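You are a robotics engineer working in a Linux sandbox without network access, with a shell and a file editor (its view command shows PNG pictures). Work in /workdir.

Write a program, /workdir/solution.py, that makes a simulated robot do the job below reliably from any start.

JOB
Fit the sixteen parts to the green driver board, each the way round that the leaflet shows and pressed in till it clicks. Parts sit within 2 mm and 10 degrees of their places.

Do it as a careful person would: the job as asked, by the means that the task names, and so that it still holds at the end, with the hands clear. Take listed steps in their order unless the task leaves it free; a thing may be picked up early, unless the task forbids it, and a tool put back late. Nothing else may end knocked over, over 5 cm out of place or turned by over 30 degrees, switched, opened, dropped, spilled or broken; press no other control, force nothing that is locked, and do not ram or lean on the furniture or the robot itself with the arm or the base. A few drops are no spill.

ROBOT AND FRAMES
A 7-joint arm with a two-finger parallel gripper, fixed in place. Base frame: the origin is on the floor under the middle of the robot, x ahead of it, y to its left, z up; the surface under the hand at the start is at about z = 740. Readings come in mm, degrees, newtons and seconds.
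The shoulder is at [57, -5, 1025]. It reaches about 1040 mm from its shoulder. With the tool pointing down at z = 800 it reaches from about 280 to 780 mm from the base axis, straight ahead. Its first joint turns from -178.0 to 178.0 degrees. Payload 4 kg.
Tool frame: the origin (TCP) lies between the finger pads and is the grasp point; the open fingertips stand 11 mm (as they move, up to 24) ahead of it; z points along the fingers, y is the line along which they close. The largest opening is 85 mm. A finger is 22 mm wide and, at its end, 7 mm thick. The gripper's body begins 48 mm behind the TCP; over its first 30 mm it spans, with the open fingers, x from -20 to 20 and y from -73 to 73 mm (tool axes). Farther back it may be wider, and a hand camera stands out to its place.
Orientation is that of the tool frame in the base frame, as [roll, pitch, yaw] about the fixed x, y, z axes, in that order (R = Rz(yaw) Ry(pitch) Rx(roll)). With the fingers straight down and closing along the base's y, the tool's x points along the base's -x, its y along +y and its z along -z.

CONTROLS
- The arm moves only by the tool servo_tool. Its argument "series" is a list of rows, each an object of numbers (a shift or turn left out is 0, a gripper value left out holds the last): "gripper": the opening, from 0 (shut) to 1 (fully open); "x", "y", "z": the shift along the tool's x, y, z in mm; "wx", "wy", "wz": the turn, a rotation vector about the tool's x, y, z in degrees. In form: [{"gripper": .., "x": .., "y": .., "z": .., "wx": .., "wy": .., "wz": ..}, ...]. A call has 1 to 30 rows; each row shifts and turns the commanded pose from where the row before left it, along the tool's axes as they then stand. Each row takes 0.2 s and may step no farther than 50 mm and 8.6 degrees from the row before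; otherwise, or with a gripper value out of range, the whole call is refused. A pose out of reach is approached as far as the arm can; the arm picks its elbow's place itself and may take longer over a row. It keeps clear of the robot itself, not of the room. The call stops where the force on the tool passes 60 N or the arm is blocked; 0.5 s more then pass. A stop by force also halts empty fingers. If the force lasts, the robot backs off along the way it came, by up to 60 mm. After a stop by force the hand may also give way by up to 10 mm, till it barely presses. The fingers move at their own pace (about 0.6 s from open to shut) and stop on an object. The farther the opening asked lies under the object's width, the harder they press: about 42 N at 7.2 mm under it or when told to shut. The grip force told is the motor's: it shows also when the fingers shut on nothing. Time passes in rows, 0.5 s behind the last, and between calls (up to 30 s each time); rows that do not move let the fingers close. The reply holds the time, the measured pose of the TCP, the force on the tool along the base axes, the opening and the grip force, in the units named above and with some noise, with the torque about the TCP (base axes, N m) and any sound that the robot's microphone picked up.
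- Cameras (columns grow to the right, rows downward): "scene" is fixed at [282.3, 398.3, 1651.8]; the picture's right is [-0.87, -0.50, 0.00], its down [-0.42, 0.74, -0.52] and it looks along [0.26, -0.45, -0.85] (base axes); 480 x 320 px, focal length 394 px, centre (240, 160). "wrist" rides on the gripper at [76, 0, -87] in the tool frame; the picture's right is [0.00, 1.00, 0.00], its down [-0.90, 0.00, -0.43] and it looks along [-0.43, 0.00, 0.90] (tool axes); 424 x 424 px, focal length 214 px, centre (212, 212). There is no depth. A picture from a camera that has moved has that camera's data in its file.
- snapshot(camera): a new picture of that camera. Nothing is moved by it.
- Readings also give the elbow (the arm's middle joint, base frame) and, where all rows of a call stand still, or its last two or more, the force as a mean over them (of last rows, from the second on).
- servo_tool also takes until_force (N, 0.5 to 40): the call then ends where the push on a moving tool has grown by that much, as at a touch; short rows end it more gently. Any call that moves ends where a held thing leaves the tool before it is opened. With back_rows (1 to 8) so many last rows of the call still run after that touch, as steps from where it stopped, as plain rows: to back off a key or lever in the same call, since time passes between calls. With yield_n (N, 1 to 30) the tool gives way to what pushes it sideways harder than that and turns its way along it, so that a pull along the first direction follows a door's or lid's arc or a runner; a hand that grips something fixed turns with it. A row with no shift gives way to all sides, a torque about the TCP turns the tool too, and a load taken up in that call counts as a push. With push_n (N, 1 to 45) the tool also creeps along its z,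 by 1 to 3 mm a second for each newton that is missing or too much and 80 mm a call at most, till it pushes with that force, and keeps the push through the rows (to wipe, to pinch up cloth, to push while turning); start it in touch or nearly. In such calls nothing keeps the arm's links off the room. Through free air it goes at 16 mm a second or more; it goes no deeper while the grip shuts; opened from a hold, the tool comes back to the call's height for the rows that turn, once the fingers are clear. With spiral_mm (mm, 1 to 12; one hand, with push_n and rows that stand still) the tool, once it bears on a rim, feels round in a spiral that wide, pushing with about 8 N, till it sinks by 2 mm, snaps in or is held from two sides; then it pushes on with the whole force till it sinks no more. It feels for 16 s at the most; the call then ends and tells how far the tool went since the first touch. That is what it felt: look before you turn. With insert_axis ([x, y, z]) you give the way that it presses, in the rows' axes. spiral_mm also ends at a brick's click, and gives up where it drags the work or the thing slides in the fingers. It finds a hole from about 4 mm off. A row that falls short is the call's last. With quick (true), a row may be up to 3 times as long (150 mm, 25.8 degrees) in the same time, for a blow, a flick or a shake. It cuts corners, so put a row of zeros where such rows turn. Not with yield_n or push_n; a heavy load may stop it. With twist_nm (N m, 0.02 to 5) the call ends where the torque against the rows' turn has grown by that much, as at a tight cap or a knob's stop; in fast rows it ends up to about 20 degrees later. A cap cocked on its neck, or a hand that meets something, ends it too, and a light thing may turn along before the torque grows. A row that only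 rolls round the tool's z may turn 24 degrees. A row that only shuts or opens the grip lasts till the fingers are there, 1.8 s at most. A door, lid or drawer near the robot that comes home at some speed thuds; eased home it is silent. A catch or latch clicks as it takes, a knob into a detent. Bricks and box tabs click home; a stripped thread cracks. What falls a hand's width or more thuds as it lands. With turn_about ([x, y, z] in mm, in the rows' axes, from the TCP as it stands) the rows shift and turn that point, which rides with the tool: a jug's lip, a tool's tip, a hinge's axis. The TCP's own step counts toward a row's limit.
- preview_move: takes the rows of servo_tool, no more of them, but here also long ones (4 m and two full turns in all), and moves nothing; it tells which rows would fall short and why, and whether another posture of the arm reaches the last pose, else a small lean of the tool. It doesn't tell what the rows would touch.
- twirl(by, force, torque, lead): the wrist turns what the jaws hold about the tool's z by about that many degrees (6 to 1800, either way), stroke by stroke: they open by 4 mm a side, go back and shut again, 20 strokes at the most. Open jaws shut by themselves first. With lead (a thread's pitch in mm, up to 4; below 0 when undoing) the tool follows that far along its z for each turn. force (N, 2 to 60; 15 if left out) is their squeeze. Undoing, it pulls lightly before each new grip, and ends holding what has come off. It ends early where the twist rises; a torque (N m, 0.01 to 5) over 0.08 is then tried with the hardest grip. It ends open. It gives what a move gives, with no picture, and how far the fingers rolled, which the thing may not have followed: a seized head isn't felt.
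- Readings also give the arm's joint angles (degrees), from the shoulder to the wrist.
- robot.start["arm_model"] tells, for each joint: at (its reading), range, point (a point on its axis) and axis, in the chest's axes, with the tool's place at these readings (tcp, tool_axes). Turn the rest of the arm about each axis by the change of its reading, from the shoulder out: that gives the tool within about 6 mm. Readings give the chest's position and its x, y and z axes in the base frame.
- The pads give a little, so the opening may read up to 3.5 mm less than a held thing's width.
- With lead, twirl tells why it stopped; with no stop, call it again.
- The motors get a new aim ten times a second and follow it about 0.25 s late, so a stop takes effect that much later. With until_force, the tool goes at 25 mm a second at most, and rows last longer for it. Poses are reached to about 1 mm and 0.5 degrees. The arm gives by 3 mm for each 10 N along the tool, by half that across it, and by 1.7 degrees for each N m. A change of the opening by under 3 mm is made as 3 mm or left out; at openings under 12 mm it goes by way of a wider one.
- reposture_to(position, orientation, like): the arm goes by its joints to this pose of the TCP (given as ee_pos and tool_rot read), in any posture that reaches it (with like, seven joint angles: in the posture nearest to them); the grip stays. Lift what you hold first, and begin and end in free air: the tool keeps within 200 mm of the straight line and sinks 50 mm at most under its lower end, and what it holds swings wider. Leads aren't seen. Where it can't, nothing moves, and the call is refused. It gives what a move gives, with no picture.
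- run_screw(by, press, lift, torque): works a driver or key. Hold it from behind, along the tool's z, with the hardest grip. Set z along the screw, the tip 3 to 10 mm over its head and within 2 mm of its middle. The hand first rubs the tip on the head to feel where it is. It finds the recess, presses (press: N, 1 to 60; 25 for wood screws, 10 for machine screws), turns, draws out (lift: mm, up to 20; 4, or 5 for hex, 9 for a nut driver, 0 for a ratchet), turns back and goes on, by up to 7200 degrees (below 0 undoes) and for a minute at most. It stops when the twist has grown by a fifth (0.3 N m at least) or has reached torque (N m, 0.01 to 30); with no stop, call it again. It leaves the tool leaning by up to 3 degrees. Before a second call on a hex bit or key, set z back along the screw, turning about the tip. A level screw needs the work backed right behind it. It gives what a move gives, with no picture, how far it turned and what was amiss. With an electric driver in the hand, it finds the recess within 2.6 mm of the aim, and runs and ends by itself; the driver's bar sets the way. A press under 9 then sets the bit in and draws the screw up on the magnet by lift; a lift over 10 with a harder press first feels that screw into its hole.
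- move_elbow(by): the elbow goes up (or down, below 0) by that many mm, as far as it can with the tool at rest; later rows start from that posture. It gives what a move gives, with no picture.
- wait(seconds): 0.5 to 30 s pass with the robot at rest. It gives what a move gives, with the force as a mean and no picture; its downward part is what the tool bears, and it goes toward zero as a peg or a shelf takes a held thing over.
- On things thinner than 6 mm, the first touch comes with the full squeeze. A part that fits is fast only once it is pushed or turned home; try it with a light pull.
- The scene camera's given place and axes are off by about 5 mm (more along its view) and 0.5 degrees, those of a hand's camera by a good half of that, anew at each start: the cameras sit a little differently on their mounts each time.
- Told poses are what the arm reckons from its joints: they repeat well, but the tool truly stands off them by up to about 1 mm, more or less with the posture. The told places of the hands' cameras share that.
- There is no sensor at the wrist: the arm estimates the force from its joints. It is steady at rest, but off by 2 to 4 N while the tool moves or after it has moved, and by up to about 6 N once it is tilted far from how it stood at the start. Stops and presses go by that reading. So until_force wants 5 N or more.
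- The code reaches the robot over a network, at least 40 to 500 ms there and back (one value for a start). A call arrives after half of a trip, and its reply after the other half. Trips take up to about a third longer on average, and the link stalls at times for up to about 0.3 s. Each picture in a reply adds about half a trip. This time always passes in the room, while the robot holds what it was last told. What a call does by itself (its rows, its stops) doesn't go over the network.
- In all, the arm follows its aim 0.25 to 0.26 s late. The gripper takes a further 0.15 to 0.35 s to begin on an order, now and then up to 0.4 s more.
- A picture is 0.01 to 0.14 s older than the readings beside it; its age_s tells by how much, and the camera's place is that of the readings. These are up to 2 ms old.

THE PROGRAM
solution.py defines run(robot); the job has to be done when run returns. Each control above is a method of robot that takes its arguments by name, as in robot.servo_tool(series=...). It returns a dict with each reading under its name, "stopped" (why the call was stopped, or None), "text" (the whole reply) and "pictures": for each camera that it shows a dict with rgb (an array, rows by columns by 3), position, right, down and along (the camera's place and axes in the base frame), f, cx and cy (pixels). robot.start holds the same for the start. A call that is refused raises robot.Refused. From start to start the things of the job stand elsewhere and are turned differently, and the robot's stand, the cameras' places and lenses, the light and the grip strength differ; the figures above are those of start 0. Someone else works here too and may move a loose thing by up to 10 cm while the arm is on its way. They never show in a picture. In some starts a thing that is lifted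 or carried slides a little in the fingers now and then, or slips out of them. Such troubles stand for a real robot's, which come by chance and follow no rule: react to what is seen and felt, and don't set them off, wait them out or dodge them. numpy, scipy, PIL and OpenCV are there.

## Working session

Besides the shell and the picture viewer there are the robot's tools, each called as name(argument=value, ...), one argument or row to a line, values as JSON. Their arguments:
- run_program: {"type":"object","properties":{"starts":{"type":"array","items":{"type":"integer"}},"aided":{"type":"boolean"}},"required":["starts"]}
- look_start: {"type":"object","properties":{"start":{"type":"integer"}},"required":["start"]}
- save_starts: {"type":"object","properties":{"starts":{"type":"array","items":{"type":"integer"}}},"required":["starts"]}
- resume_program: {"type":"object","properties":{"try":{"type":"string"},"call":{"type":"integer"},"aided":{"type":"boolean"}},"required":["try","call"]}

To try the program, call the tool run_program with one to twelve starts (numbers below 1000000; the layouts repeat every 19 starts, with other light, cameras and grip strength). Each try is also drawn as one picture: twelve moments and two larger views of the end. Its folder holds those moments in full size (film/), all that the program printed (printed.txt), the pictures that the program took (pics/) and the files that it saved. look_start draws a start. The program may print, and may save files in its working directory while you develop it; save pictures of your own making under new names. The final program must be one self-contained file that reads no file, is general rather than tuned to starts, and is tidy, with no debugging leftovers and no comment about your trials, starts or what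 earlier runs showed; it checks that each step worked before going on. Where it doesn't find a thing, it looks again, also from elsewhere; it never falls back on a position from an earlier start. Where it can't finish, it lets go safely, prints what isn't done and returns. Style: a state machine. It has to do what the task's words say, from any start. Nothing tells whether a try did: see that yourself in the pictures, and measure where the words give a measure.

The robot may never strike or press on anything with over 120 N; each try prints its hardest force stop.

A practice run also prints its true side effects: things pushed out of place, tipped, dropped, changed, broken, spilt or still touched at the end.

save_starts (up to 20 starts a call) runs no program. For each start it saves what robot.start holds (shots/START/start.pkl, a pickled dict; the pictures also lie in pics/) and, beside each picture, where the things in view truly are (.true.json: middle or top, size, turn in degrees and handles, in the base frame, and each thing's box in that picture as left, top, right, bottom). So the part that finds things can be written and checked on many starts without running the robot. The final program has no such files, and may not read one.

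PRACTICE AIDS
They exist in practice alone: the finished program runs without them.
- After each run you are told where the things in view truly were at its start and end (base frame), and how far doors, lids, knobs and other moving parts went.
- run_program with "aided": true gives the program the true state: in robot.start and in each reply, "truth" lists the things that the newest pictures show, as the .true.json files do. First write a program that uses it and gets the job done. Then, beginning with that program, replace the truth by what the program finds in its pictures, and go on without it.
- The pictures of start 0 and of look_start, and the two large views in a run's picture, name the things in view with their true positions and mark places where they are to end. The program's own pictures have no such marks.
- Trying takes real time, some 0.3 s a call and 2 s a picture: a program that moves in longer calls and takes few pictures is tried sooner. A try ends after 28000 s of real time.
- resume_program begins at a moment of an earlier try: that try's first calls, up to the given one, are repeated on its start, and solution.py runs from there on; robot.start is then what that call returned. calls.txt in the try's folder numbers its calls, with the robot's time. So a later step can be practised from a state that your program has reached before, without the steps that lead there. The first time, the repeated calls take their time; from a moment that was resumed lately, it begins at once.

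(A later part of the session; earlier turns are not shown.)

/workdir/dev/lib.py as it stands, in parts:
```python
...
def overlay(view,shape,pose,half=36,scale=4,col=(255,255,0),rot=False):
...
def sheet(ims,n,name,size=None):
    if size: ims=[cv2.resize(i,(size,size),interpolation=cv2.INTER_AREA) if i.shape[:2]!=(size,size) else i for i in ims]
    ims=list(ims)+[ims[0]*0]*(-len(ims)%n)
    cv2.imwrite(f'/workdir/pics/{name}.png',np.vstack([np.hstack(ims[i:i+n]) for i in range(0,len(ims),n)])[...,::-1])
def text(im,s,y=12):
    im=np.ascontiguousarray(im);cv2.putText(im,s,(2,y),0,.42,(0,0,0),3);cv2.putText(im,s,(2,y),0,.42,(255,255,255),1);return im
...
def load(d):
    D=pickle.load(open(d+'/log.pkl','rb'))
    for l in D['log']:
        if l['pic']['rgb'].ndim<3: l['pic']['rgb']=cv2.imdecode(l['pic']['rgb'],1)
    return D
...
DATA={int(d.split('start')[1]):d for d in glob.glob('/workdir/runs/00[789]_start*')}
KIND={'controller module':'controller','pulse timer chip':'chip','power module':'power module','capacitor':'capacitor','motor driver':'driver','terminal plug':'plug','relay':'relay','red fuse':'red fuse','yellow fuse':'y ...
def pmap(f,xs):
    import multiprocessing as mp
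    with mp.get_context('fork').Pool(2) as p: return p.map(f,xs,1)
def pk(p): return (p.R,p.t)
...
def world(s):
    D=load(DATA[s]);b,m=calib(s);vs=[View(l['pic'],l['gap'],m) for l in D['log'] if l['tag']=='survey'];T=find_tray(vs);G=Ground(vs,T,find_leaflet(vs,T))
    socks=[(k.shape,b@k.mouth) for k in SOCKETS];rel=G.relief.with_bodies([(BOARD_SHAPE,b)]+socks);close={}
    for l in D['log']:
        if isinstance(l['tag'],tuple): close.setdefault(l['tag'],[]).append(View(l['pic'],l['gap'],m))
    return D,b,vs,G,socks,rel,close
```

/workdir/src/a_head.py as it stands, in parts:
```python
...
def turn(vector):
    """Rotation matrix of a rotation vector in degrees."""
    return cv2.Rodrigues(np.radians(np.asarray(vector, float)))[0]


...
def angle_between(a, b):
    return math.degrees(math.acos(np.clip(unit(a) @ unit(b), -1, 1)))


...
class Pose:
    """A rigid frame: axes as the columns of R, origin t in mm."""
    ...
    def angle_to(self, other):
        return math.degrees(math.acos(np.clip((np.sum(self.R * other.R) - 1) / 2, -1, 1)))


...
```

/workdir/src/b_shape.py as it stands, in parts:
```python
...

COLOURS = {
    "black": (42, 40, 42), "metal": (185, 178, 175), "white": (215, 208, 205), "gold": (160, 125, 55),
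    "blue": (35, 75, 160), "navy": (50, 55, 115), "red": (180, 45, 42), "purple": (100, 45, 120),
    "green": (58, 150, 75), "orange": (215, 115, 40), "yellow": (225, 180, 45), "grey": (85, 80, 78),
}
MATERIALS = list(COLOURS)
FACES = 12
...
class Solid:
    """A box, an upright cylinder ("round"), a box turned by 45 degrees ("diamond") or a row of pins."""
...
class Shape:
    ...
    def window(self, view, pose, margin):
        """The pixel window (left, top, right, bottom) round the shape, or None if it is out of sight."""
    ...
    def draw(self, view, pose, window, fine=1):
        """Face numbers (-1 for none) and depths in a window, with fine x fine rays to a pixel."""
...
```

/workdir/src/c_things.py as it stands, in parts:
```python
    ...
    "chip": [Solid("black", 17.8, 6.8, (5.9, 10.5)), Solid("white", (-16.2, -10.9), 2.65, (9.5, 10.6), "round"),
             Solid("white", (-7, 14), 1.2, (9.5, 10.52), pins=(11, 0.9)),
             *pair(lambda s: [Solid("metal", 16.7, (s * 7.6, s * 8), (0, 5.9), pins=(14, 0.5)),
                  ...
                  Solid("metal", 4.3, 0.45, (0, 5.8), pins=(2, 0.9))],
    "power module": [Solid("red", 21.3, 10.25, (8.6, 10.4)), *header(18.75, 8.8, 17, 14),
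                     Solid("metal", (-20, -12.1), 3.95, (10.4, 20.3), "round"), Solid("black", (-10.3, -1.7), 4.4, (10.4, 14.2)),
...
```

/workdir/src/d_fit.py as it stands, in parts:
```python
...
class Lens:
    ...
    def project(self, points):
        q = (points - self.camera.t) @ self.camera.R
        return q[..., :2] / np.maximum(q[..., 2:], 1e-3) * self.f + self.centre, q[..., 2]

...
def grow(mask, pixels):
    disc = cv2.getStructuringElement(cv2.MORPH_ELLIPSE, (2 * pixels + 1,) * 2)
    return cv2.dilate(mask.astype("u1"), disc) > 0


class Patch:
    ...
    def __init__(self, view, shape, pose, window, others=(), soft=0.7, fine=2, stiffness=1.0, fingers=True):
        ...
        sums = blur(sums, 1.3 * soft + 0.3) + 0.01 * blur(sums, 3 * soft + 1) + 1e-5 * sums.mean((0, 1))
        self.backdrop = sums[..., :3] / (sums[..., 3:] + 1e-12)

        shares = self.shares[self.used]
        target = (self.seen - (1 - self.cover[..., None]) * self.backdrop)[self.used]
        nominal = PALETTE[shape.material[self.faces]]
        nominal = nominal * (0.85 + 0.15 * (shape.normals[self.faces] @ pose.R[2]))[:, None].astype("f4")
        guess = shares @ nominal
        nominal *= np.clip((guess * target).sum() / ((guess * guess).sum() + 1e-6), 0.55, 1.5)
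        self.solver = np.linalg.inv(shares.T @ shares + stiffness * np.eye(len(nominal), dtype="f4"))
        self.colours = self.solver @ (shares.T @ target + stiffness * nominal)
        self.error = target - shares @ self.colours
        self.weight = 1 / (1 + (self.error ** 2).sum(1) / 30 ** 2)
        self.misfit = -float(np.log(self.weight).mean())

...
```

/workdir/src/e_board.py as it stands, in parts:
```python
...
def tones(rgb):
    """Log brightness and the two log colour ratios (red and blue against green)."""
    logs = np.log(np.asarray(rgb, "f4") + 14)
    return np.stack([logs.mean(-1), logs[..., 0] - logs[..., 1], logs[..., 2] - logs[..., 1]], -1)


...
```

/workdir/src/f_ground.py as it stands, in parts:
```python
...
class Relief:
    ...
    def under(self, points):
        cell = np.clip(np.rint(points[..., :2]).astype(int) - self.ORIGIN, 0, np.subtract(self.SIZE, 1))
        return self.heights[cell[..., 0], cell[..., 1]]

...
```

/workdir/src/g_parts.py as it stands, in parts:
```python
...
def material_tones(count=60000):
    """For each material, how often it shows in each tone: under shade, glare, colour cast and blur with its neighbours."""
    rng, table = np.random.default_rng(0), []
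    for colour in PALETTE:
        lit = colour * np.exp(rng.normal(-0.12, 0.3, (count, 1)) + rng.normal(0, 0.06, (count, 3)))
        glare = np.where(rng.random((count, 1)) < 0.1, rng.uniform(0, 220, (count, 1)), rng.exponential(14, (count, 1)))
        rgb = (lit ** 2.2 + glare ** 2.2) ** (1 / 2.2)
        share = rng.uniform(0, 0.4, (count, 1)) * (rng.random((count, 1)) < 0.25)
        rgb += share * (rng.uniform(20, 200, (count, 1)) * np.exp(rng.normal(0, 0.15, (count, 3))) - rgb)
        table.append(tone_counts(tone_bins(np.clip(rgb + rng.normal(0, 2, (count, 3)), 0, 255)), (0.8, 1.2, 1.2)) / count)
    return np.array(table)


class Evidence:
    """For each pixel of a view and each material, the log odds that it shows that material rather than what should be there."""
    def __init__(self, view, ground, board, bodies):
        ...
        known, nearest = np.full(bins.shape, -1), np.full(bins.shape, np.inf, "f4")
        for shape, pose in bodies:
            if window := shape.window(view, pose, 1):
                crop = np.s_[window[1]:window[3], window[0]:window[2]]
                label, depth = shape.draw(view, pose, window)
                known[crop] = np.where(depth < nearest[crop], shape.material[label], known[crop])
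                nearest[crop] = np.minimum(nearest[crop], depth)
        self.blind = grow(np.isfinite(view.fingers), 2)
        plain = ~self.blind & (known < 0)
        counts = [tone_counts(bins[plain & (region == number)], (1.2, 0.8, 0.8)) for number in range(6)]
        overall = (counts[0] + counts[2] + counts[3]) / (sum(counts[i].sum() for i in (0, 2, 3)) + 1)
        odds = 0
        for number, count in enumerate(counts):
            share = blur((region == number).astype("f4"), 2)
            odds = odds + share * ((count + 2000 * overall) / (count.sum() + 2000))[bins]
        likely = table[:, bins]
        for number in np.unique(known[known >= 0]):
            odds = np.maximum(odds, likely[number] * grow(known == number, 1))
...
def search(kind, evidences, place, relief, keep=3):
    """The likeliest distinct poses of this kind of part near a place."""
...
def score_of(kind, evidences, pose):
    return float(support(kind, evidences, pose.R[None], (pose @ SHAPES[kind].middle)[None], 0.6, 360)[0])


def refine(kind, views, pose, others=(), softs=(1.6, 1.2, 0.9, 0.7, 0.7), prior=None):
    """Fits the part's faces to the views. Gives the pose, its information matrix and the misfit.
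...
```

View /workdir/pics/a.png

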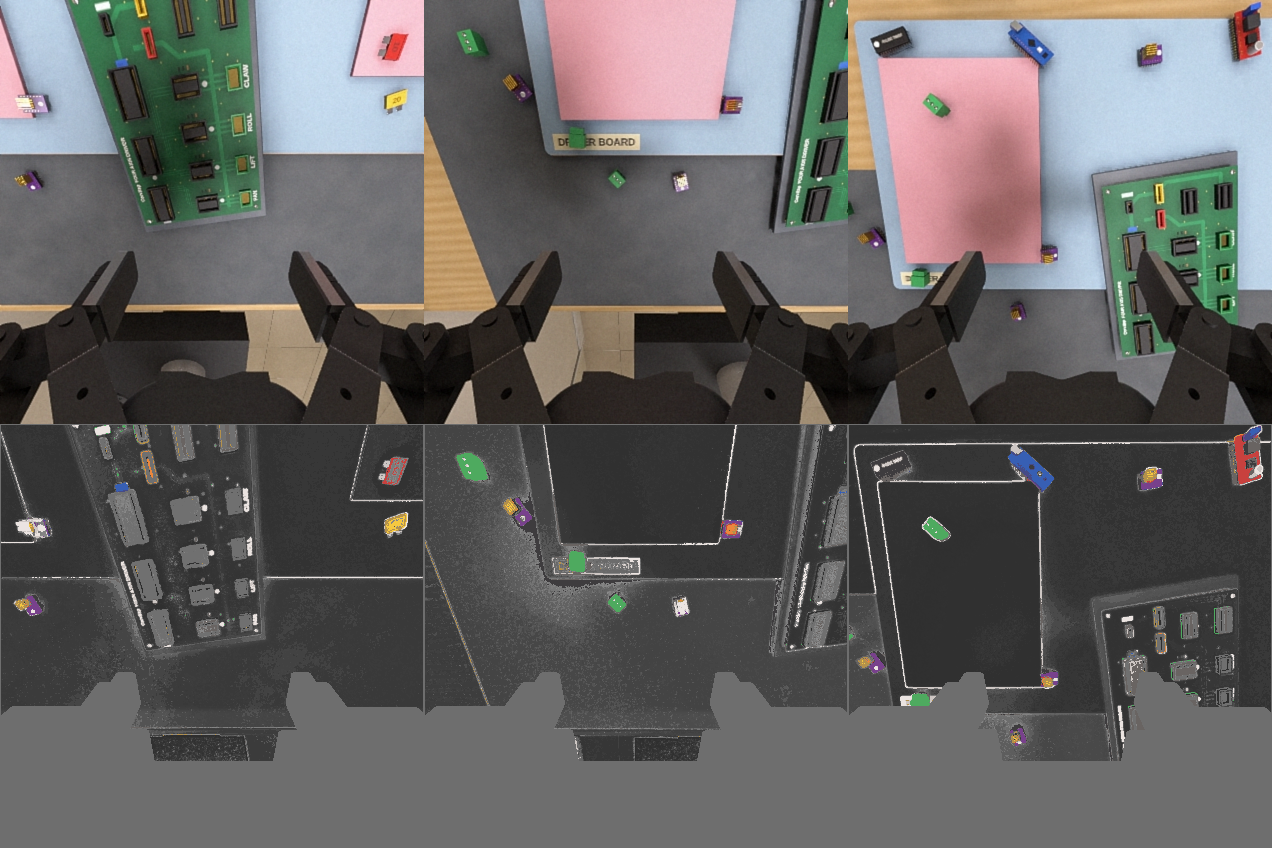

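```bash
cd /workdir && cat > dev/p2.py <<'E'
from lib import *
def f(s):
    D,b,vs,G,socks,rel,close=world(s);out=[];rng=np.random.default_rng(s)
    for (name,P),views in close.items():
        k=KIND[name];P=np.array(P);T=([t for t in D['truth'] if t['name']==name and np.allclose(t['centre'],P)]+[None])[0];t0=time.process_time()
        E=[Evidence(v,G,b,socks) for v in views];t1=time.process_time()
        c=search(k,E,P+rng.normal(0,3,3),rel);t2=time.process_time();res=[]
        for p in c:
            q,H,mis=refine(k,views,p);res.append((score_of(k,E,q),score_of(k,E,p),mis,pk(q)))
        t3=time.process_time();res.sort(key=lambda r:-r[0]);q=Pose(*res[0][3])
        out.append(dict(s=s,k=k,P=P,T=T,res=res,dt=(t1-t0,t2-t1,t3-t2),ims=[overlay(v,SHAPES[k],q,half=int(SHAPES[k].radius*214/v.project(q.t)[1]+6),scale=3) for v in views]))
    return out
R=[r for o in pmap(f,sorted(DATA)) for r in o];pickle.dump(R,open('dev/p2.pkl','wb'))
print(np.mean([r['dt'] for r in R],0))
E
cat > dev/p3.py <<'E'
from lib import *
R=pickle.load(open('dev/p2.pkl','rb'));bad=[];import collections;st=collections.defaultdict(list)
for r in R:
    k=r['k'];q=Pose(*r['res'][0][3]);T=r['T'];tilt=angle_between(q.R[:,2],Z);e=q@SHAPES[k].middle-r['P']
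    dt=tilt-T['tilt'] if T else 0;dy=0
    if T and T['tilt']<30:
        per=180 if k=='relay' else 360;dy=(math.degrees(math.atan2(q.R[1,0],q.R[0,0]))-T['yaw']+per/2)%per-per/2
    sym=lambda a,b:min(a.angle_to(b),a.angle_to(b@Pose(turn(180*Z))) if k=='relay' or 'fuse' in k else 999)
    alt=max([x[0] for x in r['res'][1:] if sym(q,Pose(*x[3]))>20]+[0])
    if (T and np.linalg.norm(e)>3.5) or abs(dt)>5 or abs(dy)>6: bad.append(r);print(r['s'],k,e,'tilt',round(tilt),T and T['tilt'],round(dy),[np.round(x[:3],2).tolist() for x in r['res']])
    elif T: st[k].append((*e,dt,dy,r['res'][0][0],r['res'][0][0]-r['res'][0][1],r['res'][0][2],(r['res'][0][0]-alt)/r['res'][0][0]))
for k,v in st.items(): v=np.array(v);print(k[:6],len(v),'sd',v[:,:5].std(0),'z',v[:,2].mean().round(1),'score',np.percentile(v[:,5],[0,50]).round(),'gain',v[:,6].mean().round(),'mis',np.percentile(v[:,7],[50,100]),'margin',np.percentile(v[:,8],[0,10,50]))
if bad: sheet([text(cv2.resize(i,(150,150)),'%d %s'%(r['s'],r['k'])) for r in bad[:24] for i in (r['ims']*3)[:3]],9,'a')
E
time python3 dev/p2.py; python3 dev/p3.py
```

```text
[0.19 0.09 0.11]
19 power module [27.31 14.44  6.96] tilt 98 0 137 [[-923.96, -894.85, 0.42], [-988.11, -983.46, 0.36], [-1027.38, -1016.06, 0.47]]
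19 plug [0.49 1.47 0.13] tilt 1 0 -180 [[548.65, 572.94, 0.23], [541.68, 565.51, 0.17], [535.46, 524.63, 0.35]]
20 plug [ 0.21 -0.94  4.16] tilt 176 0 -180 [[251.13, 243.17, 0.31], [237.75, 263.59, 0.32], [183.09, 219.88, 0.39]]
20 plug [ 0.09 -0.17  3.66] tilt 169 0 178 [[220.76, 220.86, 0.33], [174.31, 203.09, 0.55], [168.66, 207.5, 0.36]]
21 capacitor [-5.06  1.05  0.42] tilt 86 94 0 [[697.23, 673.68, 0.23], [633.78, 692.62, 0.24], [633.27, 687.43, 0.26]]
21 plug [ 1.54  1.18 -0.04] tilt 95 0 99 [[445.08, 461.46, 0.26], [422.22, 468.37, 0.28], [414.46, 482.03, 0.22]]
21 driver [12.51  4.19  7.7 ] tilt 52 0 -129 [[-542.12, -504.08, 0.18], [-562.21, -505.91, 0.23], [-625.08, -514.42, 0.2]]
22 relay [-0.77  0.18  3.12] tilt 68 90 0 [[1019.78, 1068.72, 0.39], [1009.47, 1078.24, 0.18], [924.96, 1044.0, 0.39]]
22 chip [-3.3  -9.71  8.7 ] tilt 67 180 0 [[-25.7, -16.45, 0.23], [-51.89, 6.28, 0.13], [-77.43, 5.47, 0.11]]
23 plug [-1.31  0.22  6.12] tilt 152 0 172 [[394.98, 405.87, 0.54], [392.83, 412.79, 0.58], [344.16, 422.77, 0.47]]
23 chip [-1.6  -0.35 -2.03] tilt 2 0 180 [[353.12, 355.26, 0.42], [349.2, 334.66, 0.42], [299.13, 347.61, 0.56]]
23 plug [-0.91 -1.4   4.26] tilt 178 0 179 [[498.61, 523.05, 0.25], [397.21, 495.02, 0.33], [387.66, 476.13, 0.38]]
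24 power module [-2.46 -0.7  -4.55] tilt 2 0 0 [[625.96, 644.46, 0.4], [479.63, 467.85, 0.44], [-86.96, -22.34, 0.53]]
24 plug [-0.3  -0.18  2.63] tilt 176 0 -180 [[174.79, 215.28, 0.3], [158.58, 181.21, 0.45], [151.3, 183.99, 0.41]]
24 chip [-0.38 -2.75 -0.02] tilt 178 0 -180 [[-47.81, -47.96, 0.63], [-60.52, -55.98, 0.65], [-76.37, -54.91, 0.57]]
25 power module [ 6.47 -7.54 -0.74] tilt 114 0 -56 [[-880.3, -879.16, 0.12], [-886.14, -877.07, 0.12], [-903.34, -881.21, 0.17]]
25 controller [ 0.1  -0.58 -0.84] tilt 6 0 0 [[178.21, 106.85, 0.23], [172.47, 70.15, 0.21], [-55.68, -130.12, 0.3]]
25 driver [ 1.25  8.58 -1.8 ] tilt 86 132 0 [[-234.32, -195.1, 0.33], [-247.53, -206.59, 0.27], [-272.47, -215.28, 0.31]]
25 plug [-0.61 -1.55  4.48] tilt 146 0 -72 [[-268.57, -247.19, 0.49], [-289.36, -208.0, 0.13], [-308.27, -249.92, 0.43]]
25 chip [-3.04 -2.31 -5.89] tilt 63 180 0 [[-132.0, -130.24, 0.19], [-174.15, -152.68, 0.14], [-181.95, -137.21, 0.27]]
26 plug [0.37 0.12 1.23] tilt 4 0 179 [[654.35, 648.34, 0.17], [641.68, 648.87, 0.12], [603.66, 642.77, 0.25]]
27 relay [ 1.13 -7.16  2.79] tilt 49 90 0 [[-79.99, -66.2, 0.57], [-90.81, -1.02, 0.52], [-102.6, -16.43, 0.52]]
27 power module [-0.34  0.73 -0.31] tilt 10 0 1 [[-183.11, -292.17, 0.27], [-369.01, -331.43, 0.32], [-394.47, -415.75, 0.38]]
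27 driver [ 2.32  3.13 -1.44] tilt 83 107 0 [[-334.3, -303.71, 0.23], [-335.8, -299.25, 0.23], [-350.94, -309.27, 0.22]]
27 plug [-0.29  0.83  4.24] tilt 173 0 180 [[375.04, 368.87, 0.25], [369.58, 361.75, 0.28], [335.75, 341.58, 0.22]]
27 plug [ 0.49 -0.54  4.12] tilt 162 0 176 [[-305.23, -203.13, 0.35], [-305.39, -212.28, 0.15], [-322.98, -210.51, 0.11]]
28 relay [-0.52 -0.5   2.14] tilt 84 90 0 [[1017.51, 972.7, 0.6], [992.9, 1034.78, 0.74], [780.61, 915.29, 0.63]]
28 plug [ 0.21 -0.32  4.92] tilt 179 0 180 [[603.58, 626.08, 0.27], [573.72, 602.6, 0.5], [557.36, 621.66, 0.34]]
28 chip [ -6.11   1.77 -11.73] tilt 56 0 4 [[181.06, 207.27, 0.54], [162.85, 245.04, 0.53], [128.35, 213.55, 0.62]]
30 capacitor [-1.94 -7.25 -0.74] tilt 144 90 0 [[-144.13, -109.93, 0.34], [-184.56, -143.92, 0.32], [-233.93, -129.34, 0.33]]
30 chip [0.49 1.2  1.93] tilt 120 0 3 [[-253.7, -223.09, 0.82], [-284.54, -218.8, 0.77], [-299.59, -230.48, 0.52]]
30 plug [-0.97 -0.92  5.18] tilt 150 0 -87 [[-174.97, -158.6, 0.49], [-185.99, -165.27, 0.5], [-199.42, -155.49, 0.42]]
30 plug [ 4.23  1.06 -1.01] tilt 151 0 136 [[-603.99, -563.37, 0.03], [-610.07, -553.63, 0.07], [-622.53, -559.99, 0.05]]
31 plug [-0.1  -0.81 -0.03] tilt 2 0 178 [[18.47, 42.02, 0.23], [15.06, 78.17, 0.22], [-24.16, 19.17, 0.49]]
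31 plug [-0.73 -0.65 -0.27] tilt 5 0 -179 [[-93.81, -77.56, 0.18], [-135.49, -79.02, 0.4], [-157.58, -83.67, 0.42]]
31 chip [-2.85 -0.94 -4.44] tilt 123 21 8 [[13.92, 34.16, 0.29], [0.66, 1.45, 0.24], [-11.14, 1.21, 0.42]]
32 chip [ 0.67 -1.18  3.77] tilt 164 13 2 [[220.83, 221.37, 0.71], [206.17, 242.69, 0.51], [178.82, 244.37, 0.67]]
32 plug [ 4.54 17.9  -0.18] tilt 86 90 0 [[493.68, 513.13, 0.33], [448.9, 481.04, 0.33], [444.98, 501.13, 0.43]]
33 driver [-0.02  2.19 -5.84] tilt 83 107 0 [[22.07, 25.33, 0.45], [16.39, 32.91, 0.32], [12.98, 12.53, 0.18]]
34 driver [-2.5   2.68 -0.1 ] tilt 74 107 0 [[21.82, 70.26, 0.35], [-86.25, 48.46, 0.39], [-107.13, 13.54, 0.26]]
34 plug [-0.63 -0.21  5.01] tilt 177 0 179 [[713.0, 669.52, 0.3], [595.64, 655.91, 0.43], [587.27, 625.39, 0.41]]
35 capacitor [ 1.52 -6.14 -0.26] tilt 90 90 0 [[-17.78, 7.2, 0.16], [-20.7, -13.82, 0.14], [-66.32, -47.55, 0.17]]
35 plug [ 0.54 -1.07 -0.29] tilt 83 90 0 [[677.63, 696.07, 0.58], [669.13, 674.04, 0.83], [645.0, 657.57, 0.84]]
37 chip [-0.34  0.58 -1.16] tilt 6 0 3 [[150.83, 135.52, 0.33], [75.17, 81.26, 0.44], [45.96, 99.69, 0.58]]
37 plug [ 0.04 -0.6   3.89] tilt 173 0 179 [[302.44, 314.88, 0.29], [292.67, 300.39, 0.28], [236.4, 307.28, 0.34]]
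red fu 19 sd [0.69 0.56 0.62 1.34 0.  ] z 0.4 score [238. 543.] gain 11.0 mis [0.15 0.26] margin [0.04 0.1  0.33]
relay 35 sd [0.69 0.54 0.61 0.87 0.49] z -0.6 score [-309.  614.] gain 15.0 mis [0.15 0.28] margin [0.15 0.33 1.  ]
capaci 16 sd [0.58 0.68 0.53 1.07 0.  ] z -0.2 score [-126.  166.] gain -24.0 mis [0.18 0.25] margin [0.01 0.04 0.14]
contro 18 sd [0.55 0.65 0.54 0.97 0.33] z -0.2 score [ 53. 490.] gain 22.0 mis [0.27 0.5 ] margin [0.29 0.5  0.7 ]
driver 70 sd [0.52 0.58 0.73 1.18 1.06] z 0.2 score [-158.  180.] gain 19.0 mis [0.28 0.48] margin [0.13 0.54 1.  ]
plug 55 sd [0.49 0.63 0.68 1.04 0.89] z 0.2 score [-292.  290.] gain 2.0 mis [0.14 0.34] margin [0.03 0.05 0.17]
chip 10 sd [0.34 0.85 0.84 0.94 0.44] z 0.3 score [-34. 515.] gain 15.0 mis [0.25 0.42] margin [0.07 0.08 0.17]
power  15 sd [0.6  0.45 0.6  1.1  0.34] z -0.2 score [173. 802.] gain 44.0 mis [0.25 0.46] margin [0.47 0.53 0.92]
yellow 2 sd [0.41 0.34 0.65 2.05 0.  ] z -0.8 score [235. 259.] gain -16.0 mis [0.24 0.28] margin [1. 1. 1.]
real	1m12.655s
user	2m17.142s
sys	0m1.018s
```

View /workdir/pics/a.png

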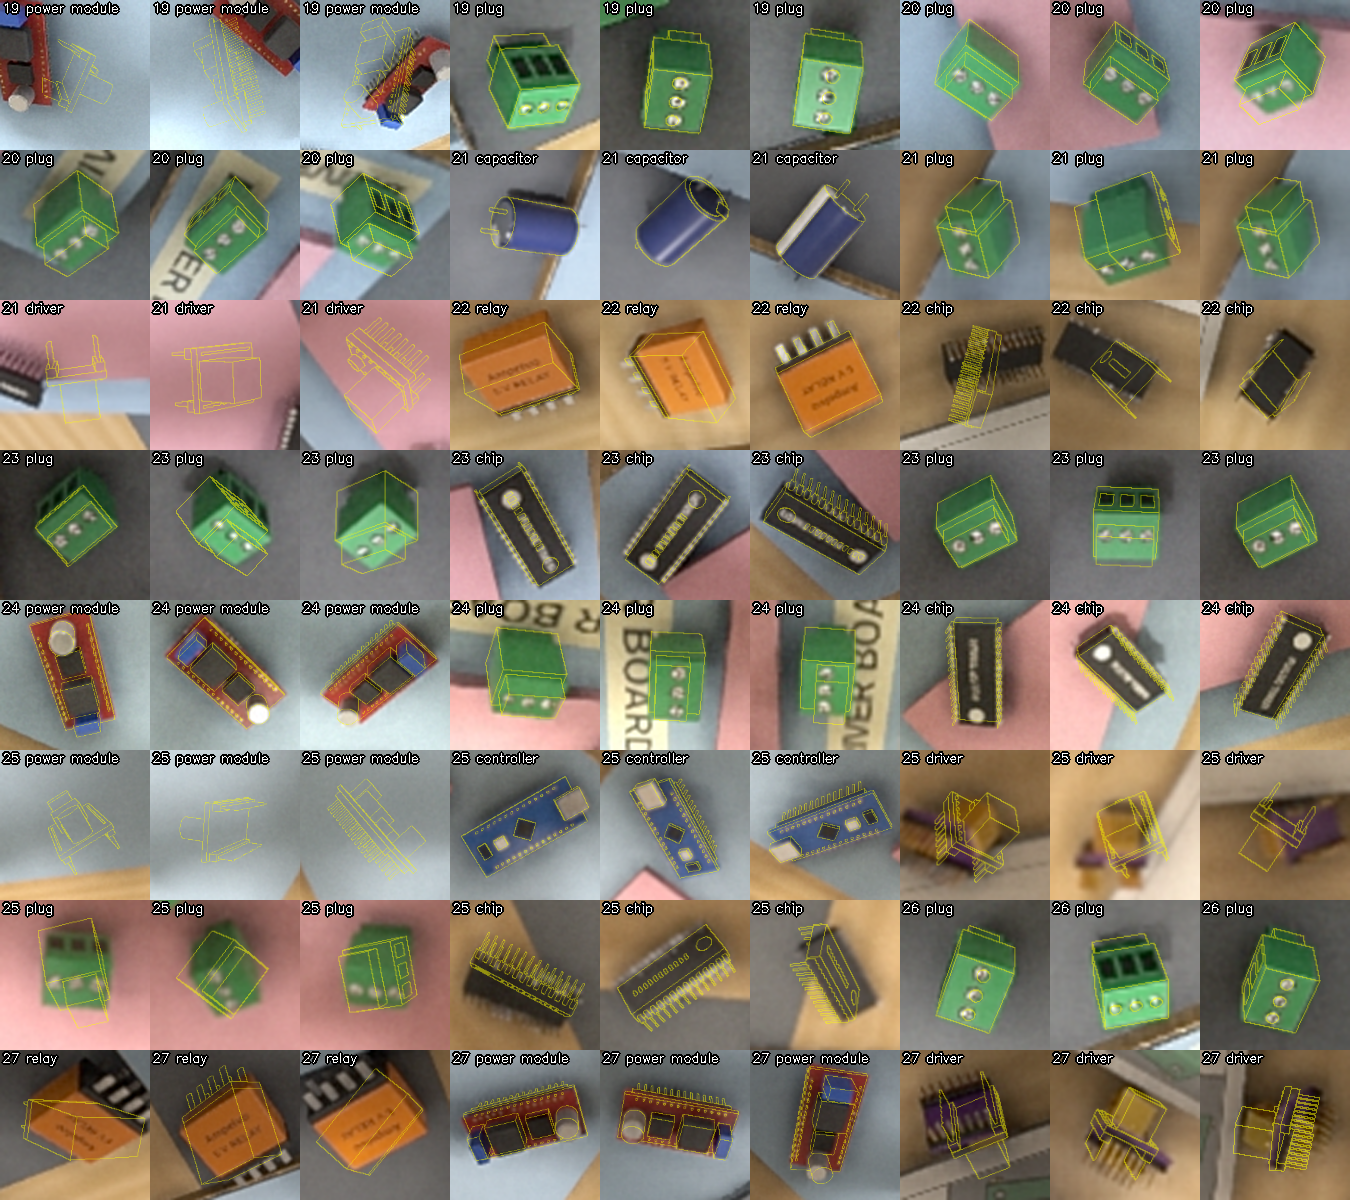

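```bash
cd /workdir && cat > dev/p4.py <<'E'
from lib import *
R=pickle.load(open('dev/p2.pkl','rb'))
def good(r):
    k=r['k'];q=Pose(*r['res'][0][3]);T=r['T'];tilt=angle_between(q.R[:,2],Z);e=q@SHAPES[k].middle-r['P']
    if not T: return r['res'][0][2]<.3
    per=180 if k=='relay' else 360;dy=(math.degrees(math.atan2(q.R[1,0],q.R[0,0]))-T['yaw']+per/2)%per-per/2 if T['tilt']<30 else 0
    return np.linalg.norm(e)<2.8 and abs(tilt-T['tilt'])<4 and abs(dy)<4
def f(s):
    D,b,vs,G,socks,rel,close=world(s);out=[]
    for r in R:
        if r['s']!=s or not good(r):continue
        views=[v for (n,P),v in close.items() if np.allclose(P,r['P'])][0];sh=SHAPES[r['k']];q=Pose(*r['res'][0][3])
        for v in views:
            w=sh.window(v,q,14)
            if w is None:continue
            lab,dep=sh.draw(v,q,w,2);mat=np.where(lab<0,-1,sh.material[lab]);rgb=v.rgb[w[1]:w[3],w[0]:w[2]];fin=grow(np.isfinite(v.fingers[w[1]:w[3],w[0]:w[2]]),2)
            m=mat[::2,::2];ring=~grow(m>=0,8)&~fin
            if not ring.any():continue
            bg=np.median(rgb[ring],0);ok=(m>=0)&~fin;up=(sh.normals[lab[::2,::2]]@q.R[2])
            pure=np.zeros(m.shape,bool)
            for j in np.unique(m[ok]): pure|=cv2.erode((m==j).astype('u1'),np.ones((3,3),'u1'))>0
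            out.append(dict(s=s,k=r['k'],bg=bg,z=rel.under(q.t),mat=m[ok],rgb=rgb[ok],up=up[ok],pure=pure[ok],solid=lab[::2,::2][ok]//FACES))
    return out
O=[r for o in pmap(f,sorted(DATA)) for r in o];pickle.dump(O,open('dev/p4.pkl','wb'))
E
python3 dev/p4.py; cat > dev/p5.py <<'E'
from lib import *
O=pickle.load(open('dev/p4.pkl','rb'));ims=[]
for k,sh in SHAPES.items():
    seen=set()
    for i,so in enumerate(sh.solids):
        key=(so.material,bool(so.pins))
        if key in seen:continue
        seen.add(key);ids=[j for j,x in enumerate(sh.solids) if (x.material,bool(x.pins))==key]
        sel=[o['rgb'][np.isin(o['solid'],ids)&(o['pure']|bool(so.pins))] for o in O if o['k']==k];sel=[x for x in sel if len(x)]
        if not sel:continue
        c=np.vstack(sel);t=tones(c);print(k[:6],key,len(c),'rgb',np.median(c,0),'L',np.percentile(t[:,0],[5,50,95]),'a',np.percentile(t[:,1],[5,50,95]),'b',np.percentile(t[:,2],[5,50,95]))
        c=c[np.random.default_rng(0).integers(len(c),size=900)];c=c[np.argsort(c.sum(1))].reshape(30,30,3);ims.append(text(cv2.resize(c,(120,120),interpolation=0),k[:5]+' '+key[0]+'*'*key[1]))
sheet(ims,11,'a')
E
python3 dev/p5.py
```

```text
contro ('blue', False) 31456 rgb [ 50.  70. 116.] L [4.14 4.48 4.88] a [-0.47 -0.29 -0.1 ] b [0.29 0.43 0.55]
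contro ('black', False) 3406 rgb [38. 36. 37.] L [3.67 3.93 4.36] a [-0.06  0.04  0.11] b [-0.13 -0.02  0.2 ]
contro ('gold', True) 4147 rgb [77. 74. 95.] L [4.05 4.54 5.11] a [-0.22  0.    0.41] b [-0.24  0.17  0.45]
contro ('metal', False) 6856 rgb [160. 146. 135.] L [4.14 5.08 5.53] a [-0.11  0.06  0.12] b [-0.16 -0.06  0.32]
contro ('white', False) 803 rgb [192. 183. 172.] L [4.86 5.28 5.59] a [-0.02  0.04  0.08] b [-0.14 -0.05  0.06]
chip ('black', False) 14943 rgb [41. 37. 33.] L [3.59 3.93 4.38] a [0.01 0.07 0.15] b [-0.17 -0.07  0.  ]
chip ('white', False) 400 rgb [213.  204.5 187.5] L [4.99 5.37 5.59] a [0.   0.03 0.1 ] b [-0.16 -0.08  0.  ]
chip ('white', True) 1673 rgb [117. 111. 100.] L [3.93 4.81 5.32] a [0.02 0.06 0.12] b [-0.18 -0.09 -0.04]
chip ('metal', True) 4910 rgb [96. 77. 76.] L [3.82 4.56 5.17] a [-0.06  0.13  0.41] b [-0.16 -0.03  0.06]
capaci ('navy', False) 26315 rgb [50. 51. 77.] L [3.95 4.29 4.73] a [-0.1  -0.01  0.16] b [0.15 0.32 0.47]
capaci ('metal', False) 996 rgb [106. 109. 112.] L [4.47 4.81 5.32] a [-0.12 -0.02  0.34] b [-0.12  0.    0.08]
capaci ('white', False) 2831 rgb [165. 155. 142.] L [4.32 5.13 5.43] a [0.02 0.06 0.13] b [-0.12 -0.08  0.07]
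capaci ('metal', True) 1026 rgb [99. 93. 95.] L [3.9  4.69 5.53] a [-0.07  0.04  0.34] b [-0.07  0.02  0.4 ]
power  ('red', False) 14064 rgb [103.  34.  28.] L [3.71 4.12 4.64] a [0.53 0.9  1.1 ] b [-0.31 -0.13  0.02]
power  ('black', False) 17721 rgb [40. 35. 33.] L [3.41 3.91 4.32] a [0.01 0.08 0.37] b [-0.13 -0.05  0.04]
power  ('gold', True) 3210 rgb [97. 60. 49.] L [3.81 4.37 4.89] a [-0.03  0.43  0.91] b [-0.43 -0.2   0.03]
power  ('metal', False) 6347 rgb [145. 131. 122.] L [4.31 4.99 5.38] a [0.02 0.08 0.24] b [-0.13 -0.06  0.01]
power  ('blue', False) 4805 rgb [ 46.  60. 113.] L [3.63 4.42 4.88] a [-0.44 -0.23  0.14] b [0.41 0.57 0.74]
driver ('purple', False) 17645 rgb [72. 40. 74.] L [3.9  4.31 4.79] a [0.26 0.47 0.6 ] b [0.17 0.5  0.7 ]
driver ('gold', False) 47337 rgb [113.  79.  32.] L [3.62 4.38 5.14] a [0.14 0.29 0.6 ] b [-1.41 -0.64 -0.16]
driver ('white', False) 2162 rgb [181. 169. 159.] L [4.85 5.2  5.58] a [0.   0.06 0.11] b [-0.15 -0.06  0.01]
driver ('black', False) 627 rgb [46. 34. 32.] L [3.15 3.92 4.51] a [0.07 0.19 0.42] b [-0.48 -0.06  0.23]
driver ('gold', True) 9901 rgb [79. 59. 62.] L [3.67 4.38 5.02] a [-0.05  0.27  0.54] b [-0.55 -0.01  0.49]
plug ('green', False) 77891 rgb [ 57. 106.  58.] L [4.02 4.44 4.89] a [-0.72 -0.56 -0.24] b [-0.61 -0.51 -0.35]
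plug ('black', True) 4896 rgb [36. 41. 28.] L [3.34 3.88 4.37] a [-0.5  -0.11  0.26] b [-0.58 -0.29 -0.05]
plug ('metal', False) 754 rgb [144. 137. 122.] L [4.41 5.   5.57] a [-0.03  0.05  0.12] b [-0.23 -0.11 -0.03]
relay ('orange', False) 145714 rgb [170.  87.  34.] L [4.24 4.55 4.9 ] a [0.43 0.6  0.69] b [-1.2  -0.74 -0.27]
relay ('black', False) 66 rgb [39.  24.5 22. ] L [3.63 3.73 4.  ] a [-0.08  0.2   0.49] b [-0.11 -0.06  0.07]
relay ('metal', True) 1512 rgb [60. 57. 60.] L [3.83 4.31 4.68] a [-0.13 -0.04  0.45] b [-0.05  0.04  0.12]
yellow ('yellow', False) 17678 rgb [187. 142.  36.] L [4.13 4.75 5.13] a [0.15 0.25 0.32] b [-1.66 -1.14 -0.69]
yellow ('metal', True) 4987 rgb [151. 133. 116.] L [4.39 4.99 5.49] a [0.   0.09 0.23] b [-0.45 -0.09  0.01]
red fu ('red', False) 21662 rgb [162.  49.  41.] L [4.01 4.44 4.79] a [0.77 1.02 1.19] b [-0.22 -0.13 -0.03]
red fu ('metal', True) 6001 rgb [150. 128. 118.] L [4.46 4.97 5.35] a [0.   0.11 0.36] b [-0.17 -0.07  0.01]
```

View /workdir/pics/a.png

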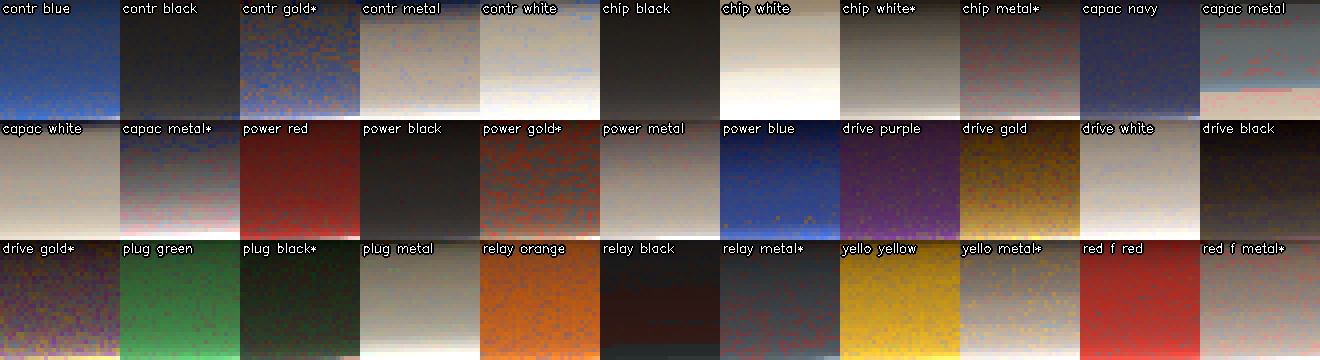

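```bash
cd /workdir && python3 - <<'E'
p='src/b_shape.py';s=open(p).read()
a=s.index('COLOURS = {');b=s.index('MATERIALS =')
s=s[:a]+'''COLOURS = {
    "black": (39, 36, 34), "grey": (80, 76, 73), "metal": (145, 134, 124), "white": (190, 181, 170),
    "gold": (118, 84, 34), "yellow": (187, 142, 34), "orange": (170, 87, 32), "red": (162, 47, 40),
    "maroon": (105, 33, 28), "purple": (72, 39, 76), "navy": (49, 50, 77), "blue": (47, 66, 116), "green": (56, 107, 58),
}
'''+s[b:]
open(p,'w').write(s)
p='src/c_things.py';s=open(p).read()
s=s.replace('"power module": [Solid("red"','"power module": [Solid("maroon"')
s=s.replace('''Solid("white", (-7, 14), 1.2, (9.5, 10.52), pins=(11, 0.9))''','''Solid("metal", (-7, 14), 1.2, (9.5, 10.52), pins=(11, 0.9))''')
open(p,'w').write(s)
p='src/d_fit.py';s=open(p).read()
s=s.replace("0.55, 1.5)","0.6, 2)")
open(p,'w').write(s)
p='src/g_parts.py';s=open(p).read()
s=s.replace("rng.normal(-0.12, 0.3, (count, 1)) + rng.normal(0, 0.06, (count, 3))","rng.normal(-0.03, 0.3, (count, 1)) + rng.normal(0, 0.045, (count, 3))").replace("rng.exponential(14,","rng.exponential(10,")
s=s.replace("        plain = ~self.blind & (known < 0)\n","""        usual = cv2.resize(cv2.medianBlur(np.ascontiguousarray(view.rgb[2::4, 2::4]), 31), view.size)
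        plain = ~self.blind & (known < 0) & (np.abs(tones(view.rgb) - tones(usual) + (0.05, 0, 0)) < (0.4, 0.12, 0.15)).all(2)
""")
open(p,'w').write(s)
E
python3 dev/p2.py; python3 dev/p3.py
```

```text
[0.23 0.1  0.11]
19 power module [22.57 12.51  8.18] tilt 82 0 143 [[-852.03, -914.13, 0.5], [-981.75, -932.38, 0.59], [-1004.72, -890.35, 0.33]]
19 plug [0.2  1.84 1.78] tilt 161 0 174 [[1300.99, 1376.8, 0.59], [1293.13, 1337.67, 0.66], [1234.51, 1318.3, 0.49]]
19 plug [1.39 1.58 1.92] tilt 99 0 -91 [[1355.27, 1343.31, 0.43], [1328.79, 1325.7, 0.42], [1236.05, 1305.32, 0.43]]
19 plug [0.55 0.8  1.22] tilt 77 0 -90 [[1250.78, 1255.88, 0.44], [1220.45, 1282.28, 0.54], [1176.23, 1254.97, 0.53]]
20 plug [ 0.56 -0.15  1.4 ] tilt 115 0 -95 [[1193.11, 1186.49, 0.51], [1134.03, 1180.72, 0.49], [1124.05, 1170.13, 0.57]]
20 plug [-0.38 -0.91  2.74] tilt 144 0 3 [[1294.39, 1277.39, 0.55], [1275.05, 1320.43, 0.34], [1269.77, 1262.61, 0.56]]
20 driver [ 0.39 -0.66 -0.61] tilt 6 0 2 [[807.64, 678.9, 0.31], [804.63, 813.78, 0.25], [426.42, 424.72, 0.52]]
20 plug [0.38 0.31 2.31] tilt 111 0 100 [[1377.04, 1390.89, 0.52], [1304.44, 1388.08, 0.38], [1292.72, 1355.01, 0.5]]
21 driver [27.85 21.78  4.79] tilt 131 0 113 [[-414.51, -357.52, 0.5], [-417.12, -386.5, 0.4], [-456.02, -414.46, 0.34]]
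21 plug [0.77 1.17 1.43] tilt 101 90 0 [[1573.77, 1589.94, 0.36], [1560.82, 1652.5, 0.34], [1352.37, 1487.35, 0.38]]
22 plug [0.3  0.91 1.12] tilt 91 0 -104 [[1314.09, 1257.44, 0.42], [1267.88, 1303.8, 0.37], [1241.81, 1316.78, 0.36]]
22 plug [0.99 2.01 1.84] tilt 94 0 -90 [[1218.71, 1270.35, 0.41], [1196.56, 1288.3, 0.42], [1179.48, 1241.06, 0.5]]
22 chip [-0.15 -0.76  0.17] tilt 172 180 0 [[1486.61, 1521.85, 0.1], [1359.61, 1582.23, 0.09], [1250.4, 1365.32, 0.1]]
23 plug [-2.1  -2.22  2.55] tilt 88 0 95 [[1374.25, 1409.9, 0.34], [1350.63, 1397.29, 0.38], [1268.9, 1402.27, 0.63]]
23 plug [-0.69 -1.71 -1.51] tilt 85 0 177 [[1245.61, 1332.51, 0.33], [1178.73, 1277.76, 0.39], [1161.81, 1331.74, 0.59]]
24 power module [-2.21 -0.65 -3.91] tilt 2 0 0 [[2467.09, 2361.06, 0.42], [1356.15, 1372.75, 0.6], [1280.57, 1355.43, 0.57]]
24 plug [0.22 0.11 0.68] tilt 109 0 -83 [[1199.48, 1214.31, 0.41], [1182.47, 1196.27, 0.35], [1145.89, 1186.24, 0.35]]
24 plug [-2.27  0.85  1.85] tilt 118 0 81 [[1200.69, 1198.78, 0.41], [1181.65, 1234.6, 0.41], [1063.92, 1211.94, 0.36]]
24 plug [ 0.55 -1.08  0.39] tilt 87 0 90 [[1279.47, 1318.48, 0.48], [1255.86, 1313.56, 0.47], [1249.39, 1282.54, 0.39]]
24 chip [-1.29 -1.43 -3.61] tilt 2 0 0 [[1583.1, 1621.34, 0.25], [1494.56, 1484.84, 0.46], [1445.04, 1522.81, 0.63]]
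25 power module [13.66 -8.57  5.28] tilt 115 0 108 [[-928.68, -883.52, 0.21], [-930.28, -911.32, 0.18], [-960.24, -913.15, 0.19]]
25 plug [ 0.42 -0.72 -0.17] tilt 109 0 -78 [[1210.22, 1278.58, 0.31], [1162.38, 1266.25, 0.29], [1143.23, 1346.07, 0.22]]
26 plug [ 0.   -0.07  5.28] tilt 179 0 -2 [[1271.93, 1308.54, 0.25], [1256.55, 1300.35, 0.39], [1248.41, 1252.23, 0.41]]
26 plug [-1.63 -0.18  2.21] tilt 90 0 -93 [[1211.88, 1271.39, 0.57], [1203.68, 1291.11, 0.58], [1188.71, 1225.88, 0.68]]
27 plug [-0.19  0.85  3.98] tilt 174 0 180 [[1254.06, 1352.97, 0.24], [1192.02, 1237.09, 0.35], [1081.74, 1237.86, 0.4]]
28 plug [ 0.63 -0.69  2.73] tilt 89 0 89 [[1417.13, 1442.0, 0.43], [1393.16, 1446.99, 0.52], [1334.12, 1435.86, 0.38]]
28 chip [-0.82  0.21 -6.68] tilt 173 0 -179 [[1685.82, 1751.1, 0.61], [1682.55, 1754.11, 0.28], [1627.42, 1700.72, 0.62]]
29 plug [0.87 0.54 2.22] tilt 113 0 88 [[1352.48, 1405.25, 0.37], [1292.05, 1374.48, 0.34], [1263.82, 1382.59, 0.32]]
29 plug [-0.38  0.48  4.39] tilt 177 0 179 [[1229.16, 1231.28, 0.31], [1186.46, 1258.14, 0.42], [1183.91, 1246.45, 0.4]]
30 red fuse [-0.07 -4.76 -4.59] tilt 53 134 0 [[624.42, 631.24, 0.25], [585.82, 593.43, 0.26], [582.5, 643.84, 0.24]]
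30 plug [-0.29 -0.31  3.74] tilt 175 0 -179 [[1266.6, 1274.9, 0.32], [1234.64, 1277.76, 0.16], [1106.25, 1134.59, 0.51]]
30 plug [ 9.49  2.31 -0.39] tilt 48 0 -3 [[-581.45, -553.15, 0.05], [-607.81, -545.04, 0.06], [-641.2, -557.01, 0.07]]
31 controller [ 0.15 -2.2  -0.48] tilt 5 23 1 [[1815.33, 1526.15, 0.35], [1807.22, 1950.41, 0.15], [1804.9, 1865.79, 0.14]]
32 chip [ 1.83 -0.53  4.42] tilt 167 13 -180 [[1017.27, 1039.01, 0.64], [974.97, 994.84, 0.47], [942.38, 996.55, 0.69]]
32 plug [ 2.37  5.5  -1.48] tilt 86 90 0 [[1484.85, 1540.64, 0.5], [1479.8, 1522.83, 0.34], [1458.69, 1495.44, 0.5]]
32 plug [ -1.78 -16.79   6.86] tilt 85 0 -96 [[1715.51, 1709.21, 0.24], [1662.35, 1643.13, 0.42], [1568.63, 1624.13, 0.46]]
33 plug [ 0.03 -1.34  0.33] tilt 3 0 180 [[1132.91, 1105.39, 0.17], [1081.14, 1102.47, 0.35], [1071.49, 1080.33, 0.32]]
33 driver [ -0.53   4.1  -11.65] tilt 74 107 0 [[535.06, 516.1, 0.39], [513.78, 527.1, 0.4], [500.02, 555.56, 0.23]]
34 plug [-0.06  0.89  2.78] tilt 109 0 -90 [[1238.16, 1282.52, 0.36], [1229.79, 1268.12, 0.31], [1221.86, 1252.41, 0.31]]
35 plug [ 0.54 -0.54  4.52] tilt 174 0 178 [[1168.73, 1217.02, 0.4], [1115.7, 1231.89, 0.53], [1023.9, 1213.01, 0.54]]
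35 plug [ 0.54 -1.06 -0.29] tilt 83 90 0 [[1538.35, 1554.93, 0.58], [1473.97, 1492.99, 0.65], [1453.25, 1484.23, 0.56]]
36 plug [ 0.46 -0.07  0.88] tilt 2 0 178 [[1207.44, 1302.28, 0.31], [1109.85, 1158.85, 0.66], [1090.76, 1131.26, 0.73]]
36 chip [ 0.65 -1.77 -1.23] tilt 12 18 3 [[1554.84, 1571.78, 0.42], [1463.34, 1416.01, 0.68], [1430.27, 1478.52, 0.52]]
36 plug [-0.14 -0.48  3.3 ] tilt 165 0 -176 [[1066.51, 1018.14, 0.42], [995.42, 1005.33, 0.5], [975.11, 976.76, 0.51]]
37 plug [ 0.09 -0.3   0.12] tilt 3 0 180 [[1288.4, 1270.73, 0.28], [1216.35, 1235.52, 0.68], [1197.81, 1240.2, 0.72]]
37 plug [ 0.35 -0.3   1.29] tilt 81 0 -96 [[1183.3, 1188.98, 0.32], [1175.18, 1178.37, 0.32], [1124.72, 1226.69, 0.37]]
red fu 18 sd [0.71 0.58 0.59 1.39 0.  ] z 0.5 score [ 834. 1092.] gain 7.0 mis [0.14 0.26] margin [0.12 0.15 0.63]
relay 38 sd [0.66 0.53 0.64 0.77 0.54] z -0.5 score [2107. 2825.] gain 5.0 mis [0.17 0.27] margin [0.13 0.19 0.79]
capaci 19 sd [0.62 0.64 0.49 0.56 0.  ] z -0.2 score [ 767. 1252.] gain -6.0 mis [0.15 0.39] margin [0.01 0.02 0.06]
contro 18 sd [0.56 0.63 0.56 1.02 0.31] z -0.3 score [1645. 2297.] gain 78.0 mis [0.28 0.49] margin [0.14 0.21 0.29]
driver 72 sd [0.53 0.6  0.75 0.93 0.95] z 0.2 score [336. 759.] gain 30.0 mis [0.27 0.51] margin [0.12 0.22 0.44]
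plug 42 sd [0.55 0.61 0.7  0.98 0.62] z 0.2 score [1055. 1269.] gain -1.0 mis [0.13 0.43] margin [0.   0.03 0.07]
chip 14 sd [0.58 0.78 0.9  1.6  0.43] z -0.1 score [1044. 1555.] gain 2.0 mis [0.23 0.43] margin [0.01 0.04 0.05]
power  16 sd [0.57 0.49 0.52 0.64 0.32] z -0.2 score [2174. 2443.] gain 37.0 mis [0.25 0.45] margin [0.19 0.36 0.47]
yellow 2 sd [0.41 0.35 0.64 1.86 0.  ] z -0.8 score [911. 930.] gain -29.0 mis [0.24 0.28] margin [1. 1. 1.]
```

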